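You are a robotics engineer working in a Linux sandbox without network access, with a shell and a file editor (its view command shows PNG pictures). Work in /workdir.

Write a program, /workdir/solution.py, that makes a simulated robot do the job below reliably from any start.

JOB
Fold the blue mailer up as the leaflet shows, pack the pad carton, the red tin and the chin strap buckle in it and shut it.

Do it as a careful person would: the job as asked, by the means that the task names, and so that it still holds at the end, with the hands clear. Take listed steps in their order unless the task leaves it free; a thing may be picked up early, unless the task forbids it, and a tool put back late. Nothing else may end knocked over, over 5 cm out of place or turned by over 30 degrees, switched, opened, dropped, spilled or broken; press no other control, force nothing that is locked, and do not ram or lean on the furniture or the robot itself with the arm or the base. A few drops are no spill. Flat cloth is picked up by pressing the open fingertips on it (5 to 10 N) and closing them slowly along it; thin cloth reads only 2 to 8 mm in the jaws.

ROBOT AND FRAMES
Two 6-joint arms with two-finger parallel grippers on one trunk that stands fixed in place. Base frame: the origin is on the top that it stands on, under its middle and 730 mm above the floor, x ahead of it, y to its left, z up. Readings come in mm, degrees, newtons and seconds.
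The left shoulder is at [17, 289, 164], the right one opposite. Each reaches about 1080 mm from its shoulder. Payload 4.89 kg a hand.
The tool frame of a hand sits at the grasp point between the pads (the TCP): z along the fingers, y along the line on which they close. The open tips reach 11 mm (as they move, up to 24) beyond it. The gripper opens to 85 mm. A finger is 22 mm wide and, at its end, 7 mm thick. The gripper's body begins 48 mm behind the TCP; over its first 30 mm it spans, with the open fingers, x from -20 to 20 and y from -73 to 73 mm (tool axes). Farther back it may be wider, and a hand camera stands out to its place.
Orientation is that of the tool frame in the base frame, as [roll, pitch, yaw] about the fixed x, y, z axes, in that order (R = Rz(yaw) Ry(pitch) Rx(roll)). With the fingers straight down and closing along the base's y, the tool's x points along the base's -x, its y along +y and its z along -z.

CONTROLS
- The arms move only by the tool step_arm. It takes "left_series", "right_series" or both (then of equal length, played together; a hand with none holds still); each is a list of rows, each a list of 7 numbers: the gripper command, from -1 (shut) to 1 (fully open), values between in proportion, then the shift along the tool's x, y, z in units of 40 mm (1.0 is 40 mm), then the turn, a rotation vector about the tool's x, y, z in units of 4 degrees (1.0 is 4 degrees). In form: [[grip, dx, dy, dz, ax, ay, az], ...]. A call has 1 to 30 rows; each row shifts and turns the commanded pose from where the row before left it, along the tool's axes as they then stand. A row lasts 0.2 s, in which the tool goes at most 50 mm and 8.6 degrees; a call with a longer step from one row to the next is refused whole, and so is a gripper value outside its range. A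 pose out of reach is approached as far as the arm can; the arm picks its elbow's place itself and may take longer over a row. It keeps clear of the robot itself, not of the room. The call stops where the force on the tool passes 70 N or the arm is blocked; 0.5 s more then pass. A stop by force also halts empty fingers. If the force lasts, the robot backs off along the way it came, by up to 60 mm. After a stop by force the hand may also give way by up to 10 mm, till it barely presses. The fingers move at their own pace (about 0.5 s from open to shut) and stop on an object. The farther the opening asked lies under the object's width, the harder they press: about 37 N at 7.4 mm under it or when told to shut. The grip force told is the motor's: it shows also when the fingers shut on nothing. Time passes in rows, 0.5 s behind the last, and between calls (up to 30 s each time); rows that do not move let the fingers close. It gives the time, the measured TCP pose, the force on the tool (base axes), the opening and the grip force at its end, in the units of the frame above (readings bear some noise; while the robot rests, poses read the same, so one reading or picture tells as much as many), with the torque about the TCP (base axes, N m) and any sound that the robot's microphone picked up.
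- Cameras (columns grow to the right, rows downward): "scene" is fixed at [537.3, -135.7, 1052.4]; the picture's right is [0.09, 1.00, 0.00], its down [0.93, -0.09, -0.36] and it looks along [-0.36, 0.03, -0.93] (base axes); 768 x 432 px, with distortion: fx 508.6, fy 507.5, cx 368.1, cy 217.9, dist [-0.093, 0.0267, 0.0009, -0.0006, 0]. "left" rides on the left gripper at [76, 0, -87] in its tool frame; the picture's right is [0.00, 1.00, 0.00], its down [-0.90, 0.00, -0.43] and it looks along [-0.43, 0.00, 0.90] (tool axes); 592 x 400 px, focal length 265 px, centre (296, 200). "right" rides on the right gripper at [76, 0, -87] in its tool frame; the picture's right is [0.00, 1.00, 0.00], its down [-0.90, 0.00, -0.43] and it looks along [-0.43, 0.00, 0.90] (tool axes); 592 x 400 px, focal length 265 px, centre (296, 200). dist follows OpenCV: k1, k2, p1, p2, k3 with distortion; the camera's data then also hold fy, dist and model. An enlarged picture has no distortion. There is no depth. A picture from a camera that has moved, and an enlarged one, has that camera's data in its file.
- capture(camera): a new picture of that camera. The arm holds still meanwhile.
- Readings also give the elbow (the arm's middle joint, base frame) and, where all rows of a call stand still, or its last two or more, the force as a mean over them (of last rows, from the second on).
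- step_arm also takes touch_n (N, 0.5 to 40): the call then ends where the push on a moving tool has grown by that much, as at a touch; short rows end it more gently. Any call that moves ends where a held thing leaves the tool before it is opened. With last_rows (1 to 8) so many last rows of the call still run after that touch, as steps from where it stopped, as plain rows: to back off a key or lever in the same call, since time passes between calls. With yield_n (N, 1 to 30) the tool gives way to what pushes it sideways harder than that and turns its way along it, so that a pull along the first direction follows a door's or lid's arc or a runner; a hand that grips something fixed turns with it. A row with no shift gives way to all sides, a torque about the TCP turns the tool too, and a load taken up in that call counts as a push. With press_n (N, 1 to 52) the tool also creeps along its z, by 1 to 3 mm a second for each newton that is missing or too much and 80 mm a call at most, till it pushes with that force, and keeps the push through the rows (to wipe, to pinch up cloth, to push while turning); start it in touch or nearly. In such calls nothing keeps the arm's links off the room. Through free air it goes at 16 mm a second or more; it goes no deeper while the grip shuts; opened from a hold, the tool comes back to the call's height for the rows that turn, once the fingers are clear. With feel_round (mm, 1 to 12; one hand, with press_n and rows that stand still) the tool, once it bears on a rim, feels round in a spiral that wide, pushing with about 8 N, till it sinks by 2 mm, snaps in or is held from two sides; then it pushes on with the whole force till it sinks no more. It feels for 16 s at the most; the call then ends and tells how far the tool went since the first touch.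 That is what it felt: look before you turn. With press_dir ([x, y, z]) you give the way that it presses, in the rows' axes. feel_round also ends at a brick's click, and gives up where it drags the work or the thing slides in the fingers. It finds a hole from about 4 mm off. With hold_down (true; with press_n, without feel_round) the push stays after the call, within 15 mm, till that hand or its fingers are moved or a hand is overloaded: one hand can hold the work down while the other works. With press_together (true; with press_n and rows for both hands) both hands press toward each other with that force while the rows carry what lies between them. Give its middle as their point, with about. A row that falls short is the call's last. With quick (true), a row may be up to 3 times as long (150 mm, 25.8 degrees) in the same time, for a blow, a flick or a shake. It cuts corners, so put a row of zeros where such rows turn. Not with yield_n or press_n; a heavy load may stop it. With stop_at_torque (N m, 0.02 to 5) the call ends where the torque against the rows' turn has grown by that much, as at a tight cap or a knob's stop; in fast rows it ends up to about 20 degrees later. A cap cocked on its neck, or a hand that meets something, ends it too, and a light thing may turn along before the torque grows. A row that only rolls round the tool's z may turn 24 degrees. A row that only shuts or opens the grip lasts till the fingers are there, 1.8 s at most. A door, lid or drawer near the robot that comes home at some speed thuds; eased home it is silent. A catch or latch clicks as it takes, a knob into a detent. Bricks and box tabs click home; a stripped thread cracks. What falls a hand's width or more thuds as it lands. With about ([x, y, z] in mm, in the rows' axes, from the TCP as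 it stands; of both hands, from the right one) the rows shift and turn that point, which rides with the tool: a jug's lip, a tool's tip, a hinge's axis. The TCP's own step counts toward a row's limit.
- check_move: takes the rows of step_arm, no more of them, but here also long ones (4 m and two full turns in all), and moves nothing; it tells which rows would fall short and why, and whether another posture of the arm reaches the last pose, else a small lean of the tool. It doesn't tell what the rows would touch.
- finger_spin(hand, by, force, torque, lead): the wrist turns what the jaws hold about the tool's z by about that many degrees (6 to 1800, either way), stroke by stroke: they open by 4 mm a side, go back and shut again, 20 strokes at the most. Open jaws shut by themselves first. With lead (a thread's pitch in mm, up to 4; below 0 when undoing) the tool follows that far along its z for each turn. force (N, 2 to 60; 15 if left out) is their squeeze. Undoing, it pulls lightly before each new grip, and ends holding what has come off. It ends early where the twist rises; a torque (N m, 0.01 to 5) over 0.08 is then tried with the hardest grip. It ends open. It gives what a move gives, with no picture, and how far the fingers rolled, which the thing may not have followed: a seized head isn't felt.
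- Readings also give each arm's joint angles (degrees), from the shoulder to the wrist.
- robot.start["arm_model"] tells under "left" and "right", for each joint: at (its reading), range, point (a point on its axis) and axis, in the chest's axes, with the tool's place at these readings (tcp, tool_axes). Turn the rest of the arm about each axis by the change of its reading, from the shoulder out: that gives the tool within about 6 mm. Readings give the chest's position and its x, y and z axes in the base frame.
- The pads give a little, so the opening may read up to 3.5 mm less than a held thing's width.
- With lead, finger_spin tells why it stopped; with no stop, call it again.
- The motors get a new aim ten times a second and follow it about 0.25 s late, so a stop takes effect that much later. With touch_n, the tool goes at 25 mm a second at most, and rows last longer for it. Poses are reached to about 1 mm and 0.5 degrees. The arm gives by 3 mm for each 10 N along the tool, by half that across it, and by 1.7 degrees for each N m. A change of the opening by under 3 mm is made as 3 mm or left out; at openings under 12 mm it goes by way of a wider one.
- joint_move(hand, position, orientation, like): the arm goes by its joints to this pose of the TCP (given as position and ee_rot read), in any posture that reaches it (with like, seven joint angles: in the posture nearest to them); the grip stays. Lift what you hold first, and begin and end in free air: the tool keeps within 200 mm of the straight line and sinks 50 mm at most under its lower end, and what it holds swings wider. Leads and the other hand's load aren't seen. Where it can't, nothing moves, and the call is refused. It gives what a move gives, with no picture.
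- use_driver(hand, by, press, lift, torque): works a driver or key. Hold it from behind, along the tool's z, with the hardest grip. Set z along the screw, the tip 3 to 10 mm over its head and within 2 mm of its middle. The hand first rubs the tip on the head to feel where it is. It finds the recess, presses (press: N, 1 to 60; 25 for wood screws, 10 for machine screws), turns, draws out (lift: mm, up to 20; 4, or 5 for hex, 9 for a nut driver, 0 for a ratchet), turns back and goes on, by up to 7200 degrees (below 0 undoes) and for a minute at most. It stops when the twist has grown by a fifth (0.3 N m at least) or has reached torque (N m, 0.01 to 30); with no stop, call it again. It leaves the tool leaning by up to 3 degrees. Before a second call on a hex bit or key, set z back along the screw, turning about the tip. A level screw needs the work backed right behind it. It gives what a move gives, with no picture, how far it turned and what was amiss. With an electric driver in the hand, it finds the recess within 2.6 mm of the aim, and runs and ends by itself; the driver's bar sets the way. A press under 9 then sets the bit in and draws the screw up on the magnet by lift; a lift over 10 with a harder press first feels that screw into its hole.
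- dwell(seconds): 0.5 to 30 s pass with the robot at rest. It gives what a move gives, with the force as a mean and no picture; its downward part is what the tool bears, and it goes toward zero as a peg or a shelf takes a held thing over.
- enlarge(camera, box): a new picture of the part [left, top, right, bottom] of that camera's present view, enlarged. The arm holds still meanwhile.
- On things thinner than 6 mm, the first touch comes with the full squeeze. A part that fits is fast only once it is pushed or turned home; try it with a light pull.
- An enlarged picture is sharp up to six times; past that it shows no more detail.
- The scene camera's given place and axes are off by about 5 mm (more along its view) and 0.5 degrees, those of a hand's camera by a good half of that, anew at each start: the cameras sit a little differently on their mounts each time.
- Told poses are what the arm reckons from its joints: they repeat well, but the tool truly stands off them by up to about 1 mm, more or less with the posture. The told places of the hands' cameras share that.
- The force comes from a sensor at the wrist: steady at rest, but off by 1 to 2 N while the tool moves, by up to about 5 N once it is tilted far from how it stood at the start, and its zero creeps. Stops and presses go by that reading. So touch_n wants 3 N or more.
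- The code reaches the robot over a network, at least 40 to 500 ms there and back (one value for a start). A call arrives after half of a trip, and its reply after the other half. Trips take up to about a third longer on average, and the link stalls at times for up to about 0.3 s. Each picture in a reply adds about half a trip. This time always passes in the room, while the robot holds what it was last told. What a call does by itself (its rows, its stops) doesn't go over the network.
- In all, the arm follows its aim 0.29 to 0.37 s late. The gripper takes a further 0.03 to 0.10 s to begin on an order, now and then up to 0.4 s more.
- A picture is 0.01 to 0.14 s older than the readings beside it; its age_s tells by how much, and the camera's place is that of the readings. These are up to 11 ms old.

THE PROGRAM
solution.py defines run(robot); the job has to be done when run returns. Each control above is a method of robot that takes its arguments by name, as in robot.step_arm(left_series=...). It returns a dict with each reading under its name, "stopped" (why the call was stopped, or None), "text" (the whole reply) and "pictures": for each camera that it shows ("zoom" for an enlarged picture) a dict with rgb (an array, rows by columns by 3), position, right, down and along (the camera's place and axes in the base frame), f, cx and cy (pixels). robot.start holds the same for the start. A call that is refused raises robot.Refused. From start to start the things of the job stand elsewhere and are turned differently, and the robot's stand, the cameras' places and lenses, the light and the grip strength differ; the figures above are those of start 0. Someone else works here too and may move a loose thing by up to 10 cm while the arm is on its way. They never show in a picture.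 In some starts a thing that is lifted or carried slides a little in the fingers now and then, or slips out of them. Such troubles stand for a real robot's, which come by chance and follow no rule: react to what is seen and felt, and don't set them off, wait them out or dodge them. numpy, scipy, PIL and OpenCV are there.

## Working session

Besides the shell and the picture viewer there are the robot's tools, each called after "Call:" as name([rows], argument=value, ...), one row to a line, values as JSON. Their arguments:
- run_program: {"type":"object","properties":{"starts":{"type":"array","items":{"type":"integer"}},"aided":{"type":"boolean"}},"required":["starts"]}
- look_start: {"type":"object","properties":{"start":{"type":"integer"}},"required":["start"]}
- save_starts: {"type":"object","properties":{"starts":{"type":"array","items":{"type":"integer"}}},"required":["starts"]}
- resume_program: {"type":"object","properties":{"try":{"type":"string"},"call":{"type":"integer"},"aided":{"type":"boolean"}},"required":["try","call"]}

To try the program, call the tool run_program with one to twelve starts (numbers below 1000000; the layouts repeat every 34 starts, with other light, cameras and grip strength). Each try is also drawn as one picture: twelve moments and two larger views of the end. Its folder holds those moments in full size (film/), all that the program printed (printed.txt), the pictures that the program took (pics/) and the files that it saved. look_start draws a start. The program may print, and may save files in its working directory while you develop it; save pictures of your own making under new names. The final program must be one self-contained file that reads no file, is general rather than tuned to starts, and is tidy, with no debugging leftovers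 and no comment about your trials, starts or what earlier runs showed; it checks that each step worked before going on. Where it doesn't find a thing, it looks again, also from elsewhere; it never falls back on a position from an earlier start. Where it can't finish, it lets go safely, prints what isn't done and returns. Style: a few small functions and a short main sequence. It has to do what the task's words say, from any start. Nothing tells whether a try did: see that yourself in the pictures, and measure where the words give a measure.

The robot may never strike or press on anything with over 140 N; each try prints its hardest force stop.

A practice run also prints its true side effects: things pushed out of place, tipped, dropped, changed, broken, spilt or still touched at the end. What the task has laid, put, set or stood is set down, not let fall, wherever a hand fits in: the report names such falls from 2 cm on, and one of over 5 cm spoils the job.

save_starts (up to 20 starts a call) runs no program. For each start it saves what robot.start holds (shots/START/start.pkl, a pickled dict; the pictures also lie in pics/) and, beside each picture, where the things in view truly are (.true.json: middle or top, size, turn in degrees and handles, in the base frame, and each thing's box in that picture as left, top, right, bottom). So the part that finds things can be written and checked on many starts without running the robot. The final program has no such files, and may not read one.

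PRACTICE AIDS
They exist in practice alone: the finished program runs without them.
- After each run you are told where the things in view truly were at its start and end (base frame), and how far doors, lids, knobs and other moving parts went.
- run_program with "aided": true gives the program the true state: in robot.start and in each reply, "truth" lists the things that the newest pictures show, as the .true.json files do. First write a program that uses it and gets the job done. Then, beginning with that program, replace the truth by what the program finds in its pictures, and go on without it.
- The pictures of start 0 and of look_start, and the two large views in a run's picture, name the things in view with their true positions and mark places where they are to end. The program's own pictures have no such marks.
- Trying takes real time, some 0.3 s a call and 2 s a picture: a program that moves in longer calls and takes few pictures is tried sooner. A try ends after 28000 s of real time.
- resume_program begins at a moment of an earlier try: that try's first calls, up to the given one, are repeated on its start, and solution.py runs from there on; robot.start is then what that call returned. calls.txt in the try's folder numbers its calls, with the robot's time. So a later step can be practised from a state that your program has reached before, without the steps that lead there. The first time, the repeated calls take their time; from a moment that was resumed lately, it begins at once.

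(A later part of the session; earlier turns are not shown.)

View /workdir/tmp/ends.png

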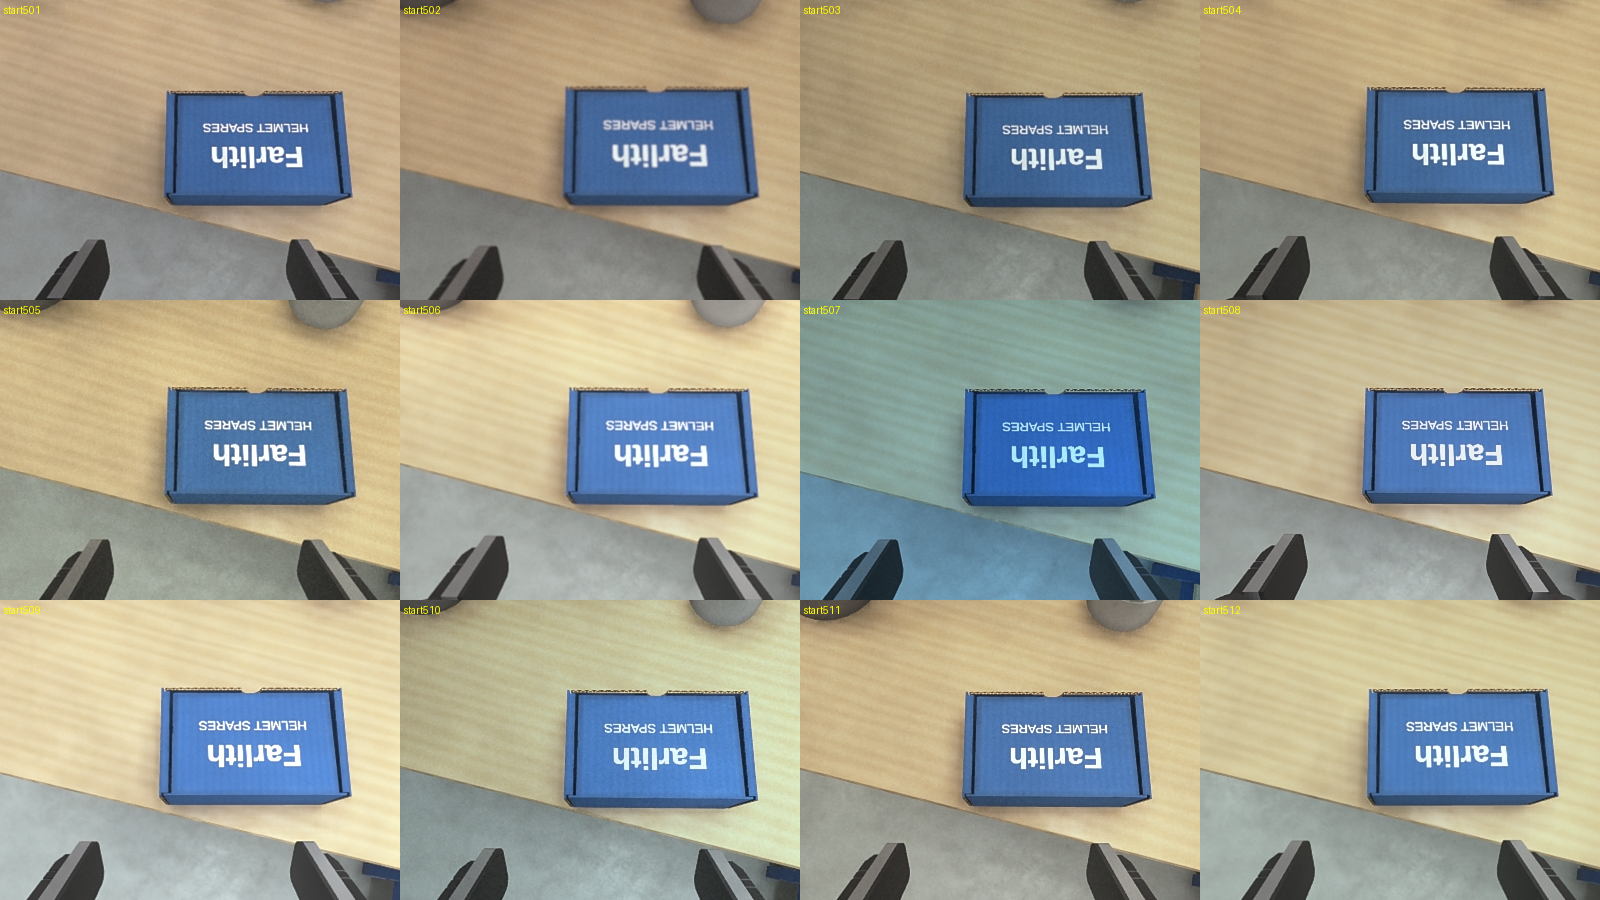

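```bash
cd /workdir && ls runs/099_start502/ runs/099_start502/film; ls runs/099_start502/pics | wc -l; cat dev/caps.py; grep -v "step_arm$\|capture$" runs/099_start502/calls.txt | head -30
```

```text
runs/099_start502/:
calls.txt
film
film.png
pics
printed.txt
solution.py

runs/099_start502/film:
00_0s.png
01_50s.png
02_84s.png
03_121s.png
04_184s.png
05_256s.png
06_339s.png
07_472s.png
08_650s.png
09_806s.png
10_952s.png
11_1068s.png
98
import json,glob,os,sys
r=sys.argv[1]; lo,hi=map(int,sys.argv[2:4])
calls=[l.split() for l in open(r+'/calls.txt') if l[0].isdigit()]
caps=[(int(c[0]),c[1]) for c in calls if c[3]=='capture']
fs=sorted(glob.glob(r+'/pics/*.json'))[3:]
print('; '.join(f"{n} {float(t):.0f}s {os.path.basename(f)[:5]} {[round(v) for v in json.load(open(f))['position']]}" for (n,t),f in zip(caps,fs) if lo<=n<=hi))
94 216.1 s dwell
121 288.8 s dwell
128 320.2 s dwell
148 368.9 s dwell
156 390.0 s dwell
175 433.9 s dwell
183 455.1 s dwell
198 490.4 s dwell
240 583.7 s dwell
354 848.9 s dwell
376 903.0 s dwell
399 957.9 s dwell
```

```bash
cd /workdir && sed -n 420,930p solution.py
```

```text
        return np.hstack([np.sign(miss) * np.sqrt(np.log1p(miss ** 2)), (x - start) * sure])
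    for reach in reaches:
        marks = [visible_rim(view, box) for view in views]
        offsets = [rim_offsets(view, pixels, out, reach) for view, (_, pixels, out) in zip(views, marks)]
        x = least_squares(costs, x, max_nfev=12).x
        agrees = np.abs(misses(x)) < 1.5
    return agrees


def picture(arms, hand):
    taken = arms.robot.capture(camera=hand)['pictures'][hand]
    if hand not in arms.gain:
        arms.gain[hand] = white_balance(taken['rgb'])
    return View(taken, arms.opening(hand), arms.mount[hand], arms.gain[hand])


def survey(arms, again=0):
    """Pictures of the whole table from both hands, each from several sides; from other places each time again."""
    arms.move({hand: [above(arms.here(hand), 380), (A([430, SIGN[hand] * 250 - 40, 380]), DOWN, 85)] for hand in HANDS})
    views = []
    for hand, sign in SIGN.items():
        for x, y, z, heading, tilt in ((290, 190, 300, -90, 15), (310, 60, 180, 180, 0), (260, 60, 250, 90, 0), (400, 220, 330, 15, 20)):
            pose = grip((x + 12 * again, sign * (y - 15 * again) - 40, max(z, 280) if again else z, sign * heading, tilt), 85)
            arms.go(hand, pose, pose)
            views.append(picture(arms, hand))
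    return views


def cover_blue(box, view):
    """Moves the box to where its silhouette roughly covers the blue in a view."""
    gain = cv2.resize((view.blue - .5) * view.clear, None, fx=.25, fy=.25, interpolation=cv2.INTER_AREA)
    def loss(x):
        covered = np.zeros(gain.shape, np.uint8)
        for outline in outlines(x[:2], x[2], box.angles):
            cv2.fillConvexPoly(covered, np.int32(view.pixels(outline) * 4), 1, shift=4)
        return -gain[covered > 0].sum()
    x = A([*box.c[:2], box.yaw])
    for size in (1, .4):
        x = minimize(loss, x, method='Nelder-Mead', options={'initial_simplex': x + size * np.eye(4, 3) * [50, 50, 20], 'xatol': .5, 'fatol': 9}).x
    box.place(x[:2], x[2])


def refit(box, view):
    """Fits the box to one view, from afar if need be; gives how far it has moved, or None if it does not show."""
    centre, yaw, angles = box.c, box.yaw, box.angles
    for afar in (False, True):
        if afar:
            cover_blue(box, view)
        box.angles = dict(angles)
        box.agrees = fit(box, [view])
        box.seen, box.angles = box.angles, angles
        if box.agrees.sum() > max(.4 * len(box.agrees), 25):
            return np.linalg.norm(box.c - centre) + 2 * abs(box.yaw - yaw)
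        box.place(centre, yaw)


def view_box(arms, box, hand, v, z, tilt=0):
    """A picture of the box from above. The other hand stands off unless it is holding the box."""
    if other(hand) not in arms.pressed:
        stand_off(arms, other(hand))
    rise(arms, hand)
    pose = roomiest(hand, box, [box.at([box.side(hand) * 60, v - back, z], lean(Y, tilt, rot(Z, turn) @ -Y), 85)
                                for back in (0, 35, 70, 110) for turn in (0, -20, 20)], 5)
    arms.go(hand, pose, pose)
    return picture(arms, hand)


def look(arms, box, hand):
    """Fits the box anew and gives the picture. Fails if the box is being held in a wrong place."""
    for v, up in ((25, 0), (25, 0), (0, 60), (45, 40), (25, 0)):
        view = view_box(arms, box, hand, v, HIGH + up)
        moved = refit(box, view)
        if moved is not None and moved < 20:
            return view
        if moved is not None and other(hand) in arms.pressed:
            break
    raise Failed('the mailer is not where it should be')


def support(box, view, name):
    """The share of the edges carried by a crease that show where they should."""
    numbers, pixels, out = visible_rim(view, box)
    turned = rim_points(box, angles={**box.angles, name: box.angles[name] + 30})
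    carried = np.linalg.norm(turned - rim_points(box), axis=1)[numbers] > 10
    return np.isfinite(rim_offsets(view, pixels[carried], out[carried], 3)).mean() if carried.sum() > 5 else 1


def left_behind(box, view, name):
    """The share of blue in the part of a view that a crease's panels would cover only if it were flat."""
    pixels, flat = grid(0, view.blue.shape[1], 0, view.blue.shape[0], 0, 5)[..., :2], copy.copy(box)
    flat.angles = {**box.angles, name: 0}
    only = (render(view, pixels, flat)[0] >= 0) & (render(view, pixels, box)[0] < 0) & (view.read(view.clear, pixels) > .99)
    return view.read(view.blue, pixels)[only].sum() / (only.sum() + 5)


def stands(box, view, name):
    """Whether the last fit found a crease at its angle, and the view bears that out."""
    seen = copy.copy(box)
    seen.angles = box.seen
    return abs(box.seen[name] - box.angles[name]) < 15 and support(seen, view, name) > .5 and left_behind(seen, view, name) < .3


def folded(arms, box, hand, angles):
    """Whether a picture shows the creases at these angles; if so, the box takes them over."""
    stand_off(arms, hand)
    stand_off(arms, other(hand))
    centre, yaw, before = box.c, box.yaw, box.angles
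    for pose in ((110, 200, 35), (90, 220, 25)) if angles.get('lid') == 90 else ((25, HIGH), (45, HIGH + 30)):
        view = view_box(arms, box, hand, *pose)
        box.angles = {**before, **angles}
        moved = refit(box, view)
        if moved is not None and box.agrees.mean() > .55 and all(stands(box, view, name) for name in angles if angles[name] > 0):
            return True
        box.angles = before
        box.place(centre, yaw)
    look(arms, box, hand)
    return False


def find_blank(box, views):
    points = grid(-250, 560, -550, 500, 3, 5)
    score, place, yaw = match(mosaic(views, lambda view: view.blue, points), points,
                              lambda yaw: outlines((0, 0), yaw, {}), range(0, 360, 3), 20)
    box.place(place, yaw)
    return score


def find_edge(views):
    """The x of the table's far edge."""
    points = grid(280, 500, -400, 400, 0, 2)
    cool = mosaic(views, lambda view: np.minimum(view.cool, .08), points)
    return points[0, np.median(cool[:, 6:] - cool[:, :-6], 0).argmax() + 3, 0]


# ---- Folding

class Box:
    """The mailer's frame: x along the front wall, y towards the lid."""

    def __init__(self):
        self.angles, self.edge = {}, None
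        self.place((0, 0), 0)

    def place(self, centre, yaw):
        self.c, self.yaw, self.R = A([centre[0], centre[1], 0.]), yaw, rot(Z, yaw)

    def at(self, tip, R, gap=0):
        return self.c + self.R @ A(tip, float), self.R @ R, gap

    def stand(self, lid=False):
        """The folding place, where the flat lid overhangs the table, or the place for work on the lid."""
        return A([self.edge - 90, -50] if lid else [self.edge - 77, -60])

    def hand(self, side):
        return HANDS[int(side * self.R[1, 0] < 0)]

    def side(self, hand):
        return 1 if hand == self.hand(1) else -1


def wall(end, angle):
    """Foot, direction upwards and inner normal of the front (-1) or back (1) wall."""
    return A([0, end * 56.5, 1.5]), end * Y * cos(angle) + Z * sin(angle), Z * cos(angle) - end * Y * sin(angle)


def against(point, push, R):
    """The place of shut fingertips that push on a point of a panel."""
    return point - push * (np.abs(push @ R[:, :2]) @ [11, 7.5]), R


def above(point, height):
    return A([point[0][0], point[0][1], height]), *point[1:]


def drawn_back(point, mm):
    return point[0] - point[1][:, 2] * mm, *point[1:]


def leave(arms, hand, *shifts):
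    """Takes a pressing hand off its work, into free air."""
    arms.go(hand, *[arms.here(hand, shift) for shift in shifts], mm=20)
    arms.sync(hand)
    arms.pressed.discard(hand)


def let_go(arms, hand, gap=25, back=70):
    """Opens the fingers and draws back: by the way that the hand came, if it has taken the front wall."""
    arms.sync(hand)
    arms.pressed.discard(hand)
    arms.laden.discard(hand)
    shifts = [[0, 0, 0]] * 3 + arms.gripping.pop(hand, [[0, 0, -back]])
    arms.go(hand, *[arms.here(hand, arms.aim[hand][1] @ shift, gap) for shift in shifts], mm=20)


def release(arms, hand):
    if hand in arms.gripping:
        let_go(arms, hand)
    if hand in arms.pressed:
        leave(arms, hand, 30 * Z)


def risen(arms, hand):
    """The waypoint straight above a hand, clear of the lid, with the hand upright."""
    tip, R, gap = above(arms.here(hand), HIGH)
    return tip, join(split(hand, tip, R) * Z), gap


def rise(arms, hand):
    release(arms, hand)
    if arms.here(hand)[0][2] < HIGH - 5:
        arms.go(hand, risen(arms, hand))


def stand_off(arms, hand):
    place = A([460, 300, HIGH] if hand == 'left' else [430, -320, HIGH])
    if np.linalg.norm(arms.here(hand)[0] - place) > 5:
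        rise(arms, hand)
        arms.go(hand, (place, DOWN, 0))


def withdraw(arms, box, hand, back):
    """Sets down what a hand carries, lets go and rises: sideways from under the lid, by the gate where it is tight."""
    arms.sync(hand)
    if hand in arms.laden and arms.squeezing(hand):
        arms.go(hand, above(arms.here(hand), 3), mm=5, touch_n=5)
    tip, R, _ = arms.here(hand)
    if R[2, 2] > 0 and tip[2] < 80:
        arms.go(hand, arms.here(hand, box.R @ X * (260 - (tip - box.c) @ box.R @ X)))
    elif tip[2] < HIGH - 5:
        let_go(arms, hand, min(arms.opening(hand) + 15, 85), back)
        if box.edge and elbow_room(hand, risen(arms, hand), box.edge) < 0:
            go_home(arms, box, hand, pose_of(arms.here(hand)))
    rise(arms, hand)


def recover(arms, box):
    """After a mishap: draws both hands back, the one that holds the box down last; then one that the other hindered."""
    for hand in sorted(HANDS, key=lambda hand: hand in arms.pressed) * 2:
        for back in (70, 0):
            try:
                withdraw(arms, box, hand, back)
                stand_off(arms, hand)
                break
            except Failed as error:
                print(f'Drawing the {hand} hand back: {error}')


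def attempt(arms, action, box, *arguments):
    """Gives what an action gives, or None, with the hands drawn back, if it is interrupted."""
    try:
        return action(arms, box, *arguments)
    except Failed as error:
        print(f'Interrupted: {error}')
        recover(arms, box)


def persist(arms, action, *arguments):
    """Gives what an action gives, at the second go if the first is interrupted."""
    result = attempt(arms, lambda *given: [action(*given)], *arguments)
    return result[0] if result else action(arms, *arguments)


def travel(arms, hand, goal, height):
    """Up, across and down to 15 mm short of the goal, the rest slowly."""
    release(arms, hand)
    here = arms.here(hand)
    arms.go(hand, above(here, max(height, here[0][2])), above(goal, max(height, goal[0][2])), above(goal, goal[0][2] + 15))
    arms.sync(hand)
    arms.go(hand, goal, mm=6)


def hold(arms, hand, point, newtons, height=None):
    """Keeps the box down with shut fingertips on a point."""
    travel(arms, hand, point, height or max(100, arms.here(hand)[0][2]))
    arms.press(hand, -Z, newtons, *[arms.here(hand)] * 5, hold_down=True)


def front_grip(box, side, slant):
    """The place and axes of a grip on the front wall, slanting to one side but keeping off a folded wing."""
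    foot, up, _ = wall(-1, np.clip(box.angles['front'], 86, 89))
    aside = 12 if ('wing', side) in box.angles else 28
    return foot + side * aside * X + (34 if slant else 30) * up, tool(-up - side * X * slant, side * X)


def take_front(arms, box, side, slant=.45):
    hand, (tip, R) = box.hand(side), front_grip(box, side, slant)
    shifts = A([[0, -30, 48], [0, -5, 42], [0, 0, 0]] if ('wing', side) in box.angles else [-55 * R[:, 2], [0, 0, 0]])
    travel(arms, hand, box.at(tip + shifts[0], R, 38), max(100, arms.here(hand)[0][2]))
    arms.go(hand, *[box.at(tip + shift, R, 38) for shift in shifts[1:]], mm=20)
    arms.gripping[hand] = list(shifts[::-1] @ R)
    arms.go(hand, *[box.at(tip, R)] * 3)
    if not 1.2 < arms.opening(hand) < 6:
        raise Failed('the front wall is not in the fingers')


def turn_box(arms, box, hand, place, yaw, slant=.45):
    """Takes the box by its front wall, slides it to a place and turns it there."""
    side, way = box.side(hand), []
    take_front(arms, box, side, slant)
    for angle in np.linspace(box.yaw, yaw, 2 + int(abs(yaw - box.yaw) / 15)):
        box.place(place, angle)
        way.append(box.at(*front_grip(box, side, slant)))
    arms.go(hand, *way, mm=22, deg=5.5)


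def settle(arms, box, aside=0):
    """Brings the box to the folding place, or so far to the left of it, unless it stands there."""
    place = box.stand() + [0, aside]
    for _ in range(4):
        if np.linalg.norm(box.c[:2] - place - [3, 0]) < 11 and abs(box.yaw + 72) < 3:
            return
        stand_off(arms, 'left')
        turn_box(arms, box, 'right', place, -72, 0)
        look(arms, box, 'right')
    raise Failed('the mailer is not at the folding place')


def pry(arms, box, hand, u):
    """Lifts the flat front wall by a fingertip pushed against its cut edge, whose height is felt on the card."""
    at, up = lambda v, z: box.at([u, v, z], tool(-Z, Y)), lambda angle: box.R @ wall(-1, angle)[1]
    travel(arms, hand, at(-100, 6.5), 100)
    arms.go(hand, at(-100, -.5), mm=.7, touch_n=4)
    low = arms.tip(hand)[2] - 2.4
    arms.go(hand, at(-100, 8), at(-138, 8), mm=15)
    arms.go(hand, at(-138, low), at(-138, low), at(-134, low), mm=4)
    arms.press(hand, box.R @ Y, 14, *[arms.here(hand)] * 7)
    for a in range(0, 75, 15):
        arms.press(hand, -up(a + 5), 14, *[arms.here(hand, 62.5 * (up(b) - up(a))) for b in range(a + 3, a + 16, 3)])
        if np.linalg.norm(arms.tip(hand) - at(-56.5, 1.5)[0]) < 52:
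            raise Failed('the front wall has slipped off the finger')
    box.angles = {'front': 45}
    leave(arms, hand, box.R @ [0, -20, 8], box.R @ [0, -55, -5])


def sweep(box, hinge, flat, up, reach, R):
    """The fingertips' waypoint on a panel's outer face, by its angle and a distance from it."""
    def at(angle, off=0):
        out, push = flat * cos(angle) + up * sin(angle), up * cos(angle) - flat * sin(angle)
        return box.at(*against(hinge + reach * out - (1.5 + off) * push, push, R(angle)))
    return at


def overfold(arms, hand, at, first, top, last, seconds=5):
    """Folds a panel well past its place, so that it springs back to it."""
    arms.go(hand, *[at(a) for a in np.linspace(first, top, int((top - first) / 8))], mm=15)
    arms.wait(seconds)
    arms.go(hand, *[at(a) for a in np.linspace(top, last, int((top - last) / 10))], mm=15)


def raise_front(arms, box, side):
    hand = box.hand(side)
    def pin(u, v, tilt):
        points = [box.at([-side * u, v, 8], lean(ahead * Y - side * X, tilt, -side * X)) for ahead in (.35, -.2, -.8)]
        return roomiest(other(hand), box, points, 15)
    stand_off(arms, hand)
    hold(arms, other(hand), pin(35, 15, 18), 48, 150)
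    look(arms, box, hand)
    if 'front' not in box.angles:
        pry(arms, box, hand, side * 27)
    hold(arms, other(hand), pin(65, 38, 15), 35, 30)
    R = tool(-wall(-1, 55)[1], Y)
    arms.go(hand, *[box.at([side * 40, -135, z], R) for z in (arms.here(hand)[0][2], 20)])
    overfold(arms, hand, sweep(box, A([side * 40, -56.5, 1.5]), -Y, Z, 48, lambda angle: R), 40, 155, 65)
    arms.go(hand, box.at([side * 40, -115, 60], R))


def raise_back(arms, box, side):
    """Reaches under the lid where it overhangs the table and swings the back wall up."""
    settle(arms, box)
    hand = box.hand(side)
    def at(angle, u, off=0):
        foot, up, inward = wall(1, angle)
        R = tool(-wall(1, min(angle - 47, 50))[1] - .55 * X, X)
        return box.at(*against(foot + u * X + np.interp(angle, [0, 50], [62, 45]) * up - (1.5 + off) * inward, inward, R))
    on_floor, on_flap = box.at([-50, -22, 8], lean(-X, 15, -X)), box.at([-190, 0, 8], lean(1.5 * Y - X, 20, -X))
    travel(arms, hand, box.at([220, 120, 130], tool(-Z, X)), HIGH)
    hold(arms, other(hand), on_flap if 'back' in box.angles else on_floor, 35)
    arms.go(hand, box.at([260, 170, -20], tool(-wall(1, -10)[1] - .55 * X, X)), at(0, 200, 45), at(0, 40, 45), at(0, 40, 15))
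    arms.go(hand, *[at(a, 40 - a / 2.5) for a in range(0, 91, 15)], mm=10)
    box.angles = {**box.angles, 'back': 55}
    arms.wait(2)
    arms.go(hand, *[at(a, 5) for a in (70, 50, 30)], at(30, -40), mm=12)
    hold(arms, other(hand), on_flap, 45)
    overfold(arms, hand, lambda a: at(a, -40), 45, 162, 65, 16)
    arms.go(hand, at(65, -40, 40), at(90, 220, 70))


def fold_ears(arms, box, side):
    settle(arms, box)
    hand = box.hand(side)
    stand_off(arms, hand)
    hold(arms, other(hand), box.at([-side * 45, -8, 8], lean(-side * X, 15, -side * X)), 46)
    look(arms, box, hand)
    for end, room in ((-1, 26), (1, 22)):
        foot, up, inward = wall(end, 85)
        def R(angle):
            out = side * X if end < 0 else rot(-side * Z, np.clip(angle, 0, 90)) @ X * side
            return tool(-Z - side * X * .18 - out * (0 if end < 0 else np.interp(angle, [15, 80], [.45, .2])), out)
        at = sweep(box, foot + side * 90 * X + 36 * up, side * X, inward, 38, R)
        travel(arms, hand, drawn_back(at(-15, room), 60), 100)
        arms.go(hand, at(-15, room))
        overfold(arms, hand, at, -15, 152, 70)
        arms.go(hand, drawn_back(at(70), 60))


def tilt_side(arms, box, side):
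    """Tips the box over by its front wall, so that the table creases an outer side wall."""
    hand, hinge, (point, R) = box.hand(-side), A([side * 93.3, 0, 1.5]), front_grip(box, -side, .45)
    def at(angle):
        turn = rot(Y, side * angle)
        return box.at(hinge + turn @ (point - hinge) + [-side * angle, 0, min(angle / 3, 3)], turn @ R)
    arms.go(hand, *[at(a) for a in np.linspace(5, 62, 12)], mm=15, deg=5)
    arms.wait(3)
    arms.go(hand, *[at(a) for a in (55, 45, 35, 25, 15)], mm=15, deg=5)
    arms.go(hand, *[at(a) for a in (9, 5, 2, 0)], mm=15, deg=5, touch_n=20)
    box.angles = {**box.angles, ('outer', side): 29}


def nudge_back(arms, box, side):
    """Pushes the back wall upright by a wing, so that the side wall passes its ear."""
    hand = box.hand(side)
    at = sweep(box, A([side * 128, 56.5, 1.5]), Y, Z, 128, lambda angle: tool(-Z, side * X))
    travel(arms, hand, at(90, 69), 230)
    arms.go(hand, at(90), at(90), mm=12)
    arms.go(hand, at(90, 30), above(at(90, 30), 230))


def raise_side(arms, box, side):
    """Stands the side flap up and creases it along the top of the wall."""
    hand = box.hand(side)
    def at(u, z, tilt=14):
        R = lean(side * X, tilt, -side * X)
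        return box.at(A([side * u, 0, z]) - R[:, 0] * 11, R)
    travel(arms, hand, at(228, 35, 8), 130)
    arms.go(hand, *[at(*p) for p in ((203, 45), (182, 77), (155, 98), (123, 111), (96, 112), (97, 82), (78, 79), (62, 75), (55, 69))], mm=12)
    arms.go(hand, at(100, 100, 8), at(180, 100, 0))


def roll_side(arms, box, side):
    """Rolls the inner wall over the ears with one finger while the other backs the outer wall."""
    hand = box.hand(side)
    def at(u, z, tilt=0, gap=45):
        R = lean(side * X, tilt, -Y)
        return box.at(A([side * u, 0, z]) - R[:, 1] * np.sign(R[0, 1]) * side * gap / 2, R, gap)
    arms.go(hand, at(230, 80))
    arms.go(hand, at(192, 72, 12), at(150, 58, 22), at(125, 55, 22), at(97, 55, 22), mm=12)
    arms.go(hand, at(96, 52), at(96, 28), mm=4, deg=3)
    arms.go(hand, *[at(95.5, z, 0, gap) for z, gap in ((28, 35), (19, 30), (12, 25), (14, 17), (16, 10)) for _ in range(2)])
    for z in (16, 20, 24):
        arms.go(hand, at(95.5, z, 0, 0))
        if arms.opening(hand) < 12:
            break
    arms.press(hand, -Z, 42, *[arms.here(hand)] * 8)
    let_go(arms, hand)
    arms.go(hand, above(arms.here(hand), 90))


def press_ridge(arms, box, side, v, newtons):
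    hand, at = box.hand(side), lambda z: box.at([side * 89, v, z], tool(-Z, -Y))
    arms.go(hand, at(90), at(90))
    arms.go(hand, at(72), mm=6)
    arms.press(hand, -Z, newtons, *[arms.here(hand)] * 10)
    leave(arms, hand, 30 * Z)


def fold_side(arms, box, side):
    """Rolls a side wall in and presses on it till both of its tabs have clicked."""
    settle(arms, box)
    hand, clicks, flat = box.hand(side), arms.clicks, ('outer', side) not in box.angles
    stand_off(arms, hand)
    take_front(arms, box, -side)
    if flat:
        tilt_side(arms, box, side)
    arms.press(other(hand), -Z, 15, *[arms.here(other(hand))] * 5, hold_down=True)
    view = look(arms, box, hand)
    if flat and not (box.seen['outer', side] > 22 and stands(box, view, ('outer', side))):
        del box.angles['outer', side]
        raise Failed('the side wall has not creased')
    if box.angles['back'] < 85:
        nudge_back(arms, box, side)
        look(arms, box, hand)
    raise_side(arms, box, side)
    box.angles = {**box.angles, **parts(ROLL, side, 48)}
    roll_side(arms, box, side)
    for v, newtons in ((0, 18), (-22, 28), (15, 28)):
        press_ridge(arms, box, side, v, newtons)
        if arms.clicks >= clicks + 2:
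            break


# ---- Handling the items

LIFT = A([0, 0, 24, 0, 0])
WALL_TOP = 66


class Item:
    """A thing to pack: its size, that of its plain body, its colour as a whole and one that it shows somewhere,
    its slot in the box (x, y, x when pushed aside) and how far under its width the fingers may be told to close."""

    def __init__(self, name, length, width, body=None, colour=None, mark=None, slot=None, squeeze=16):
        self.name, self.length, self.width, self.body, self.colour, self.mark = name, length, width, body, colour, mark
        self.slot, self.squeeze, self.round = slot, squeeze, length == width
        self.c, self.z, self.yaw, self.tried, self.seen, self.slipped = np.zeros(2), 0, 0, [], False, False

    def hand(self):
        return HANDS[int(self.c[1] < -60)]

    def outline(self, centre, yaw, size=None):
        corners = [(cos(a), sin(a), 0) for a in range(0, 360, 20)] if self.round else [(1, 1, 0), (-1, 1, 0), (-1, -1, 0), (1, -1, 0)]
        return A(corners) * (size or (self.length, self.width, 0)) / 2 @ rot(Z, yaw).T + [*centre[:2], 0]
```

```bash
cd /workdir && sed -n 930,1424p solution.py
```

```text
        return A(corners) * (size or (self.length, self.width, 0)) / 2 @ rot(Z, yaw).T + [*centre[:2], 0]


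def around(centre, reach):
    """An area of the table: x from, to, y from, to."""
    return np.repeat(centre[:2], 2) + reach * A([-1, 1, -1, 1])


def locate(box, item, view, area, level):
    """Score, place and yaw of an item's best match within an area and on a level.
    A match without the mark counts less, except where an item that has slipped may lie tumbled over."""
    def find(area, z, step, shape, yaws, ring):
        points = grid(area[0] - 72, area[1] + 72, area[2] - 72, area[3] + 72, z, step)
        (shade, seen), (marks, _) = (view.plan(getattr(view, colour), points) for colour in (item.colour, item.mark))
        within = np.pad(seen[72 // step:-72 // step, 72 // step:-72 // step], 72 // step)
        near = lambda place, reach: np.linalg.norm(points[..., :2] - place, axis=2) < reach
        tumbled = item.slipped * (near(box.stand(), 200) | near(item.c, 120))
        weight = np.clip(cv2.blur(marks * seen, (60 // step,) * 2) / .008 + tumbled, .45, 1) * within
        floor = seen & (points[..., 0] > box.edge)
        shade[floor] += (.5 - shade[floor]) * shade[floor].sum() / (floor.sum() + 1)
        return match(np.where(seen, shade, .5), points, lambda yaw: [shape(yaw)], [0] if item.round else yaws, ring, weight)
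    def silhouette(yaw):
        foot = item.outline((x, y), yaw, item.body)
        return np.vstack([foot, view.shadow(foot + (level + item.body[2]) * Z, level)]) - [x, y, 0]
    _, (x, y), yaw = find(area, level + 8, 4, lambda yaw: item.outline((0, 0), yaw), range(0, 180, 15), 14)
    return find(around((x, y), 20), level, 1, silhouette, yaw + np.r_[-20:21:1.5, 70:111:1.5], 6)


def grip(pose, gap=0):
    """The waypoint for a pose: x, y, height of the item's foot, the camera's heading, the hand's lean that way."""
    x, y, z, heading, tilt = pose
    way = rot(Z, heading) @ X
    return A([x, y, z + 4.5 + 11 * sin(abs(tilt))]), lean(way, tilt, way), gap


def pose_of(point):
    """The pose of a waypoint."""
    (x, y, z), R, _ = point
    heading = np.degrees(np.arctan2(R[1, 0], R[0, 0]))
    tilt = np.degrees(np.arcsin(-R[:, 2] @ rot(Z, heading) @ X))
    return A([x, y, z - 4.5 - 11 * sin(abs(tilt)), heading, tilt])


def swing(hand, *poses):
    """The poses on a way that curves round the arm's own foot."""
    x0, y0, _ = SHOULDER[hand]
    def polar(x, y, z, heading, tilt):
        angle = np.degrees(np.arctan2(y - y0, x - x0))
        return angle, np.hypot(x - x0, y - y0), z, wrap(heading - angle, -150 * SIGN[hand]), tilt
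    steps = [polar(*poses[0])]
    for pose in poses[1:]:
        n = 2 + int(np.max(np.abs(np.subtract(polar(*pose), steps[-1])) / [8, 40, 40, 14, 14]))
        steps += list(np.linspace(steps[-1], polar(*pose), n)[1:])
    return [A([x0 + r * cos(a), y0 + r * sin(a), z, a + turn, tilt]) for a, r, z, turn, tilt in steps]


def balls(*rods):
    """Centres and radii of balls strung along rods (end, end, radius)."""
    return np.vstack([np.column_stack([np.linspace(a, b, 9), [radius] * 9]) for a, b, radius in rods])


def apart(a, b):
    return (cdist(a[:, :3], b[:, :3]) - a[:, 3:] - b[:, 3]).min()


VICE = balls(([-55, 378, 216], [115, 378, 216], 10), ([-20, 460, 230], [80, 460, 230], 50),
             ([-35, 465, 285], [85, 465, 285], 35), ([-35, 465, 285], [-35, 620, 285], 35))


def elbow_room(hand, point, edge, standing=np.zeros((1, 4))):
    """How far (mm) the arm at a waypoint keeps from itself, its joints' ends, the pole, the wall, the vice and what stands.
    The vice is taken as near as it can be, so a lack of room there counts less."""
    (tip, R, _), sign, shoulder = point, SIGN[hand], SHOULDER[hand]
    wrist, ahead = tip - 260 * R[:, 2], rot(Z, bearing(hand, tip, R)) @ X
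    across = np.cross(ahead, Z) * sign
    link = unit(np.cross(across, R[:, 2])) * sign
    out, up = (wrist - 100 * link - shoulder) @ np.column_stack([ahead, Z])
    bend = np.degrees(np.arccos(np.clip((out ** 2 + up ** 2 - 425 ** 2 - 392 ** 2) / (2 * 425 * 392), -1, 1)))
    rise = np.degrees(np.arctan2(out, up) - np.arctan2(392 * sin(bend), 425 + 392 * cos(bend)))
    elbow = shoulder + 425 * (ahead * sin(rise) + Z * cos(rise))
    roll = np.degrees(np.arctan2(R[:, 1] @ link, -R[:, 0] @ link))
    on = lambda x, y, z: tip + R @ A([x, y, z])
    near = balls((shoulder - 150 * Z, shoulder, 95), (shoulder, shoulder + 150 * across, 84),
                 (shoulder + 138 * across, elbow + 138 * across, 86))
    far = balls((wrist - 100 * link - 162 * across, wrist - 100 * link - 70 * across, 42), (wrist - 20 * link, wrist + 40 * link, 42),
                (wrist, on(0, 0, -123), 40), (on(0, -50, -86), on(0, 50, -86), 28), (on(0, -25, -12), on(0, 25, -12), 21),
                (on(40, 0, -138), on(78, 0, -110), 21), (on(-48, 0, -148), on(-48, 0, -128), 20))
    room = balls((0 * Z, 70 * Z, 60), (0 * Z, 400 * Z, 25), ([-100, -170, 100], [-100, 170, 100], 10))
    vice = apart(far, VICE + [edge, 0, 0, 0])
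    behind = min(elbow[0], (elbow + 150 * across)[0]) - 85 - (edge - 700)
    jaws = balls((on(0, -45, -45), on(0, 45, -45), 22), (on(-25, 0, -5), on(25, 0, -5), 26))
    return min(apart(near, far[18:]), apart(far, room), max(vice, vice / 4), apart(np.vstack([far[27:], jaws]), standing),
               behind, 6 * (159 - bend), 5 * (bend - 15), 3 * (170 - abs(roll)))


def slack(hand, pose, box):
    return elbow_room(hand, grip(pose), box.edge, box.standing)


def gate(hand, edge):
    """The pose beside the folding place by which a hand leaves for its side of the table and returns."""
    return A([edge - 150, 85, 120, 198, 15] if hand == 'left' else [edge - 75, -215, 120, 198, 15])


def porch(hand, edge):
    """Where a hand comes down to the gate's height with its elbow clear of the wall."""
    return gate(hand, edge) + A([60, -60, 0, 0, 0]) * (hand == 'right')


def backed(pose, mm):
    _, R, _ = grip(pose)
    return pose - [*(R[:, 2] * mm), 0, 0]


def holds(item):
    """Poses and widths by which to take an item, the best first and by one end last, without those that failed twice."""
    turns = range(0, 360, 20) if item.round else (0, 180, 90, 270)
    found = [(A([*item.c, item.z, item.yaw + turn, tilt]), item.length if turn % 180 else item.width)
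             for tilt in (15, 25, 35, -35, -45) for turn in turns]
    ends = [(pose - [*rot(Z, pose[3]) @ X * (item.length - width) * .6, 0, 0], width) for pose, width in found if pose[4] == -45]
    found = sorted(found, key=lambda hold: abs(hold[0][4]) + 40 * (hold[1] > item.width)) + ends
    return [(pose, width) for pose, width in found if sum(np.abs(wrap(pose - old)).max() < 8 for old in item.tried) < 2]


def finger_room(pose, width, others):
    """How far the open fingers keep from other items."""
    tip, R, _ = grip(pose)
    fingers = [tip + side * R[:, 1] * (width / 2 + 12) + along * rot(Z, pose[3]) @ X for side in (-1, 1) for along in (-11, 0, 20)]
    gaps = [-cv2.pointPolygonTest(o.outline(o.c, o.yaw)[:, :2].astype('f4'), tuple(f[:2]), True) for o in others for f in fingers]
    return 2 * min(gaps, default=99)


def free_floor(shapes):
    """Gives a function that tells how far an outline keeps from these outlines, seen from above."""
    cell = lambda points: np.clip(np.round(points[:, :2] / 4 + [75, 190]).astype(np.int32), 0, [249, 379])
    free = np.ones((380, 250), np.uint8)
    for shape in shapes:
        cv2.fillPoly(free, [cell(shape)], 0)
    far = np.minimum(cv2.distanceTransform(free, cv2.DIST_L2, 5).T, 99) * 4
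    return lambda outline: far[tuple(cell(np.vstack([outline, (outline + np.roll(outline, 1, 0)) / 2])).T)].min()


def best(options, rating, enough):
    """The first option that is rated well enough, or else the best one; with its rating."""
    rated = [(-99, 1, None)]
    for option in options:
        rated.append((rating(option), -len(rated), option))
        if rated[-1][0] >= enough:
            break
    return max(rated)[::2]


def roomiest(hand, box, points, enough):
    return best(points, lambda point: elbow_room(hand, point, box.edge), enough)[1]


def way_slack(hand, box, *poses):
    return min(slack(hand, pose, box) for pose in swing(hand, *poses))


def access(hand, box, pose):
    """The slack in a pose and on the way from it to the gate."""
    there = slack(hand, pose, box)
    return there if there < -20 else way_slack(hand, box, pose, backed(pose, 90), gate(hand, box.edge))


def choose_rest(item, pose, width, others, far, box, packing):
    """Where to set a held item down: out of the way, or else where it can be gripped anew for packing."""
    hand, near = item.hand(), free_floor([o.outline(o.c, o.yaw) for o in others])
    turns = range(0, 360, 60) if item.round else (0, 180) if width == item.width else (90, 270)
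    def rating(to):
        outline = item.outline(to, item.yaw + to[3] - pose[3])
        if far(outline) < 16 or near(outline) < 36 or outline[:, 0].max() > box.edge - 15 or slack(hand, to, box) < 7:
            return -99
        if packing and all(access(hand, box, A([*to[:3], to[3] + turn, 15])) < 12 for turn in turns):
            return -99
        return min(way_slack(hand, box, pose + LIFT, to + LIFT), access(hand, box, to))
    options = [A([x, y * SIGN[hand], 0, pose[3] + turn, pose[4]])
               for x in np.arange(box.edge - 55, 5, -20) for y in range(140, 461, 20) for turn in range(-150, 181, 30)]
    aim = gate(hand, box.edge) if packing else pose
    options.sort(key=lambda to: np.hypot(*(to - aim)[:2]) + abs(to[3] - pose[3]) / 2)
    return best(options, rating, min(7, slack(hand, pose + LIFT, box) - 2))


def choose_hold(item, others, far, box, packing):
    """A hold that the arm can reach, and the place of rest that it leads to: none if it leads straight into the box."""
    points = rim_points(box)[::5]
    box.standing = np.vstack([np.insert(points[points[:, 2] > item.z + 20], 3, 2, axis=1), [0, 0, 0, 0]])
    rating = lambda hold: min(finger_room(*hold, others), access(item.hand(), box, hold[0]))
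    ranked = sorted([(min(rating(hold), 7), hold) for hold in holds(item)], key=lambda rated: -rated[0])
    for room, (pose, width) in ranked:
        if packing and room > 3 and pose[4] == 15 and width == item.width:
            return pose, width, None
    for room, (pose, width) in ranked[:8]:
        way, to = choose_rest(item, pose, width, others, far, box, packing)
        if way > min(room, 5) - 4 and room > -14:
            return pose, width, to
    raise Failed(f'the {item.name} is out of reach')


def follow(arms, hand, gap, *poses, **options):
    return arms.go(hand, *[grip(pose, gap) for pose in swing(hand, *poses)], **options)


def go_home(arms, box, hand, pose):
    follow(arms, hand, arms.gap[hand], pose, gate(hand, box.edge), porch(hand, box.edge))


def find_item(box, item, views, area, least=.42):
    score, place, yaw = max((locate(box, item, view, area, item.z) for view in views), key=lambda found: found[0])
    item.seen = score > least
    if item.seen:
        item.c, item.yaw = place, yaw
    return item.seen


def spot(arms, box, hand, item, centre):
    return find_item(box, item, [picture(arms, hand)], around(centre, 120))


def search(arms, box, item, views):
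    """Finds an item anywhere on the table, in the pictures given or else in new ones from other places."""
    for again in range(3):
        if find_item(box, item, survey(arms, again + 1) if again else views, (-30, box.edge, -530, 530)):
            return
    raise Failed(f'the {item.name} is nowhere to be seen')


def find_again(arms, box, item):
    """Finds an item on top of a side wall, if the views from both hands agree on that, or else on the table."""
    views, item.z = [look(arms, box, hand) for hand in HANDS], 0
    for side in (-1, 1):
        scores, places, yaws = zip(*(locate(box, item, view, around(box.c + box.R @ X * side * 90, 20), WALL_TOP) for view in views))
        if min(scores) > .4 and np.linalg.norm(places[0] - places[1]) < 8:
            item.c, item.z, item.yaw = places[0], WALL_TOP, yaws[0]
            return
    search(arms, box, item, views + survey(arms, 1))


def take(arms, box, item, hand, pose, width):
    """Looks at an item again from close by and grips it; gives the pose, or None if the plan has to be made anew."""
    gap, was = min(width + 24, 85), (item.c, item.yaw)
    stand_off(arms, other(hand))
    travel(arms, hand, grip(porch(hand, box.edge), gap), HIGH)
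    follow(arms, hand, gap, porch(hand, box.edge), gate(hand, box.edge), backed(pose, 90), backed(pose, 90))
    if not spot(arms, box, hand, item, item.c):
        return None
    shift, turn = item.c - was[0], 0 if item.round else wrap(2 * (item.yaw - was[1])) / 2
    if np.hypot(*shift) > 12 or abs(turn) > 12:
        return None
    pose = pose + [*shift, 0, turn, 0]
    arms.go(hand, grip(backed(pose, 70), gap), grip(backed(pose, 32), gap), mm=20)
    if not arms.go(hand, grip(pose, gap), mm=5, touch_n=6):
        arms.go(hand, *[grip(pose, min(width + 13, 85))] * 3, *[grip(pose, width - item.squeeze)] * 3)
        if arms.squeezing(hand) and -12 < arms.opening(hand) - width < 4:
            arms.laden.add(hand)
            item.z = 0
            return pose
    arms.go(hand, *[arms.here(hand, gap=gap)] * 2, grip(backed(pose, 90), gap), mm=20)


def carry(arms, item, hand, *poses):
    """Carries the held item along the poses; tells whether it is still in the fingers."""
    follow(arms, hand, arms.gap[hand], *poses, mm=30)
    arms.sync(hand)
    if not arms.squeezing(hand):
        print(f'The {item.name} has slipped from the fingers.')
        item.slipped = True
        arms.laden.discard(hand)
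    return hand in arms.laden


def set_down(arms, item, hand, play, *poses):
    """Carries the held item along the poses and lowers it at the last till it touches; tells whether it got there."""
    to = poses[-1]
    arrived = carry(arms, item, hand, *poses[:-1], to + LIFT)
    if arrived:
        arms.go(hand, grip(to - LIFT / 6, arms.gap[hand]), mm=2, touch_n=5)
        arms.go(hand, *[arms.here(hand, Z * .5, min(arms.opening(hand) + play, 85))] * 3)
    arms.laden.discard(hand)
    arms.go(hand, *[grip(backed(to, mm), arms.gap[hand]) for mm in (30, 90, 90)], mm=20)
    return arrived


def push_aside(arms, box, hand, item):
    """Pushes an item towards a side wall, to make room for the next. The lean keeps the wrist off the lid."""
    u, v, end = item.slot
    side, behind = np.sign(end - u), item.width / 2 + 7.5
    at = lambda u, aside: box.at([u, v, 11], lean(aside * side * X - Y, 15 * np.hypot(1, aside), -Y))
    start = at(u - side * (behind + 7), .6)
    arms.go(hand, *[drawn_back(start, mm) for mm in (90, 90, 25)], mm=20)
    if not arms.go(hand, start, mm=5, touch_n=6):
        arms.go(hand, at(end - side * behind, .1), start, mm=8)
    arms.go(hand, drawn_back(start, 90), mm=20)


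def put_in(arms, box, item, hand, pose):
    """Sets an item down where the hand fits into the box and pushes it to its place; tells whether it shows there."""
    inside = lambda u, v, z: A([*(box.c + box.R @ [u, v, 0])[:2], z, box.yaw - 90, 15])
    u, v, end = item.slot
    way = pose, backed(pose, 90), gate(hand, box.edge), inside(box.side(hand) * 135, -15, 100), inside(u, 0, 95)
    if not (carry(arms, item, hand, *way) and set_down(arms, item, hand, 8, way[-1], inside(u, v, 3))):
        return False
    if end != u:
        push_aside(arms, box, hand, item)
    return find_item(box, item, [look(arms, box, hand)], around(inside((u + end) / 2, v, 0), 40), .25)


def handle(arms, box, item, others, far, packing):
    """One go at moving an item: out of the way, or into the box. Tells whether it was seen afterwards."""
    hand = item.hand()
    pose, width, to = choose_hold(item, others, far, box, packing)
    item.tried.append(pose)
    held = take(arms, box, item, hand, pose, width)
    if held is not None and to is None:
        return put_in(arms, box, item, hand, held)
    if held is not None:
        set_down(arms, item, hand, 20, held, held + LIFT, to)
        spot(arms, box, hand, item, to)
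    go_home(arms, box, hand, backed(pose if held is None else to, 90))
    return item.seen and not item.z


def move_item(arms, box, item, others, far, packing):
    """Handles an item and finds it again, whatever happens."""
    if not attempt(arms, handle, box, item, others, far, packing):
        persist(arms, find_again, box, item)


def clear_way(arms, box, items):
    """Moves the items out of the area that the blank sweeps on its way to the folding place."""
    start, end = box.c[:2], box.stand()
    far = free_floor([shape for t in np.linspace(0, 1, 6) for shape in outlines(start + t * (end - start), box.yaw, {})] +
                     [shape for yaw in np.arange(box.yaw, -73, -5) for shape in outlines(end, yaw, {'front': 85})])
    for _ in range(12):
        in_way = [item for item in items if far(item.outline(item.c, item.yaw)) < 10]
        if not in_way:
            return
        move_item(arms, box, in_way[0], [item for item in items if item is not in_way[0]], far, False)
    raise Failed('the way for the mailer is not clear')


def make_room(arms, box, item):
    """Brings the box to its place; or aside, if the item lies so close to a side wall there that no hand fits in between."""
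    u, v = (item.c - box.stand()) @ box.R[:2, :2]
    settle(arms, box, 70 * np.sign(u) if abs(u) < 180 and abs(v) < 80 and not item.z else 0)


def pack(arms, box, item, others):
    for _ in range(12):
        persist(arms, make_room, box, item)
        move_item(arms, box, item, others, free_floor([Item('box', 330, 260).outline(box.c, box.yaw)]), True)
        if (np.abs((item.c - box.c[:2]) @ box.R[:2, :2]) < [88, 55]).all() and not item.z:
            return
    raise Failed(f'the {item.name} is not in the box')


# ---- Shutting the lid

def lid_point(lid, tuck=0, reach=0, off=0):
    """A point of the tuck, by the lid's angle from upright, the tuck's own and the way along and off it."""
    way = lambda angle: Z * cos(angle) - Y * sin(angle)
    return A([0, 58.3, 63.8]) + 110.8 * way(lid) + reach * way(lid + tuck) + off * way(lid + tuck - 90)


def present(arms, box, side):
    """One hand turns a side of the box to the other hand and holds the box there."""
    hand = box.hand(side)
    stand_off(arms, hand)
    turn_box(arms, box, other(hand), box.stand(lid=True), -58 if side > 0 else -128)
    arms.press(other(hand), -Z, 8, *[arms.here(other(hand))] * 5, hold_down=True)
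    look(arms, box, hand)


def fold_tuck(arms, box, side):
    """Takes the tuck by its end and turns it over."""
    hand = box.hand(side)
    def at(angle, gap=0):
        return box.at(lid_point(-2, angle, 21) + side * 52 * X, rot(X, angle - 2) @ tool(-side * X * cos(18) - Z * sin(18), Z), gap)
    present(arms, box, side)
    travel(arms, hand, drawn_back(at(0, 30), 70), 240)
    arms.go(hand, at(0, 30), mm=20)
    arms.go(hand, at(0), at(0))
    arms.go(hand, *[at(a) for a in range(10, 121, 10)], deg=5)
    arms.wait(3)
    arms.go(hand, *[at(a) for a in range(110, 69, -10)], deg=5)
    arms.go(hand, *[at(70, 25)] * 3, drawn_back(at(70, 25), 110), mm=20)


def fold_wing(arms, box, side):
    """Sweeps a wing round with one finger and squeezes it against the lid, which the other backs."""
    hand, R = box.hand(side), tool(-side * X * cos(30) - Z * sin(30), Z)
    def at(out, ahead, gap=50):
        """The waypoint by the leading finger's pad, measured from the wing's crease."""
        return box.at(A([side * (82.4 + out), 60.5 - ahead + gap / 2, 120]) - 11 * R[:, 0], R, gap)
    arc = lambda a: at(40 * cos(a) + 1.5 * sin(a), 40 * sin(a) - 7.5 * (a < 90) - 1.5 * cos(a))
    present(arms, box, side)
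    travel(arms, hand, at(36, -22), HIGH)
    arms.go(hand, *[arc(a) for a in (0, 15, 30, 45, 60, 70, 85, 95, 110, 125)], at(-42, 33, 38), mm=6)
    arms.go(hand, *[at(-42, 19, 20.5)] * 3)
    arms.wait(4)
    arms.go(hand, at(-42, 33, 38), at(-42, 33, 38), arc(125), arc(110), at(15, 40), above(at(20, 40), 200), mm=12)


def shut_lid(arms, box, side):
    """One finger pushes the lid down while the other leads the tuck in behind the front wall."""
    hand, R = box.hand(side), tool(-Z, side * X)
    def at(lid, tuck, behind, clear=0):
        rear, front = lid_point(lid, 0, -behind, 1.5), lid_point(lid, tuck, 28, 1.5)
        return box.at((rear + front) / 2 + side * 15 * X, tool(np.cross(X, front - rear), side * X), np.linalg.norm(front - rear) + clear)
    top = lambda lid: box.at(lid_point(lid, 0, -20, 1.5) + side * 15 * X - 25 * Y, R, 50)
    for wing in (-1, 1):
        if box.seen['wing', wing] < 86:
            fold_wing(arms, box, wing)
    stand_off(arms, hand)
    if abs(box.yaw + 76) > 5:
        turn_box(arms, box, other(hand), box.stand(lid=True), -76)
    look(arms, box, other(hand))
    hold(arms, other(hand), box.at([-side * 98, -15, 70], lean(-side * X, 18, -side * X)), 35)
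    look(arms, box, hand)
    if min(box.seen['wing', wing] for wing in (-1, 1)) < 86:
        raise Failed('a wing stands out')
    travel(arms, hand, drawn_back(at(-2, 67, 12, 14), 25), 240)
    arms.go(hand, drawn_back(at(-2, 67, 12, 14), 3), mm=6)
    way = ((5, 70, 12), (15, 72, 14), (30, 80, 18), (42, 92, 22), (52, 106, 26), (58, 114, 28), (64, 112, 26), (69, 107, 23), (73, 101, 20))
    box.angles = {**box.angles, 'lid': 13}
    if arms.go(hand, *[at(*p) for p in way], top(73), top(80), top(87), mm=5, deg=4, touch_n=14):
        raise Failed('the lid meets something')
    press_lid(arms, box, side)


def press_lid(arms, box, side):
    """Presses on the lid's front edge and feels that it has come down between the side walls."""
    hand = box.hand(side)
    travel(arms, hand, box.at([side * 15, -42, 76], tool(-Z, side * X)), 110)
    for newtons in (6, 12):
        arms.press(hand, -Z, newtons, *[arms.here(hand)] * 10)
    if arms.tip(hand)[2] > 65:
        raise Failed('the lid stands proud')
    leave(arms, hand, 15 * Z, 70 * Z)


# ---- The job

def find_things(arms, box, items):
    for again in range(3):
        views = survey(arms, again)
        find_blank(box, views)
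        agrees = fit(box, views, list(arms.mount.values()))
        if agrees.sum() > max(.45 * len(agrees), 100):
            box.place(box.c, wrap(box.yaw, 90))
            box.edge = find_edge(views)
            return [search(arms, box, item, views) for item in items]
        for mount in arms.mount.values():
            mount[:] = 0
    raise Failed('the mailer is nowhere to be seen')


def fold(arms, box, action, side, angles):
    """Makes a fold, again if need be, till pictures show the creases at these angles."""
    for _ in range(4):
        attempt(arms, action, box, side)
        if persist(arms, folded, box, box.hand(side), angles):
            return
    raise Failed('the fold does not show')


def run(robot):
    arms, box = Arms(robot), Box()
    items = [Item('pad carton', 80, 48, (80, 48, 17), 'white', 'orange', (22, 0, 49), squeeze=5),
             Item('red tin', 44, 44, (44, 44, 17), 'red', 'red', (-25, 25, -52)),
             Item('chin strap buckle', 67, 37, (62, 30, 13), 'black', 'orange', (-11, -8, -11))]
    steps = [('finding the things', find_things, items),
             ('clearing the way', clear_way, items),
             ('raising the front wall', fold, raise_front, -1, {'front': 84, **pair('front ear', -9)}),
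             ('raising the back wall', fold, raise_back, 1, {'back': 89, **pair('back ear', -19)}),
             *[('turning ears in', fold, fold_ears, side, {'front': 76, 'back': 79, **parts(EARS, side, 84)}) for side in (1, -1)],
             ('rolling the right wall in', fold, fold_side, 1, {'front': 88, 'back': 88, **parts(EARS + ROLL, 1, 90)}),
             ('rolling the left wall in', fold, fold_side, -1, {'front': 90, 'back': 90, 'lid': -1, **parts(EARS + ROLL, -1, 90)}),
             *[(f'packing the {item.name}', pack, item, items[i + 1:]) for i, item in enumerate(items)],
             ('folding a wing', fold, fold_wing, -1, {('wing', -1): 91}),
             ('folding the tuck', fold, fold_tuck, 1, {'tuck': 67}),
             ('folding a wing', fold, fold_wing, 1, {('wing', 1): 91}),
             ('shutting the lid', fold, shut_lid, 1, {'front': 90, 'lid': 90, 'tuck': 90, **pair('wing', 90)}),
             ('pressing the lid home', press_lid, 1)]
    for i, (name, step, *arguments) in enumerate(steps):
        try:
            step(arms, box, *arguments)
        except (Failed, robot.Refused) as error:
            recover(arms, box)
            print(f'Stopped: {error}. Not done:', ', '.join(name for name, *_ in steps[i:]))
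            return
    for hand in HANDS:
        stand_off(arms, hand)
    print('The mailer is folded, packed and shut.')
```

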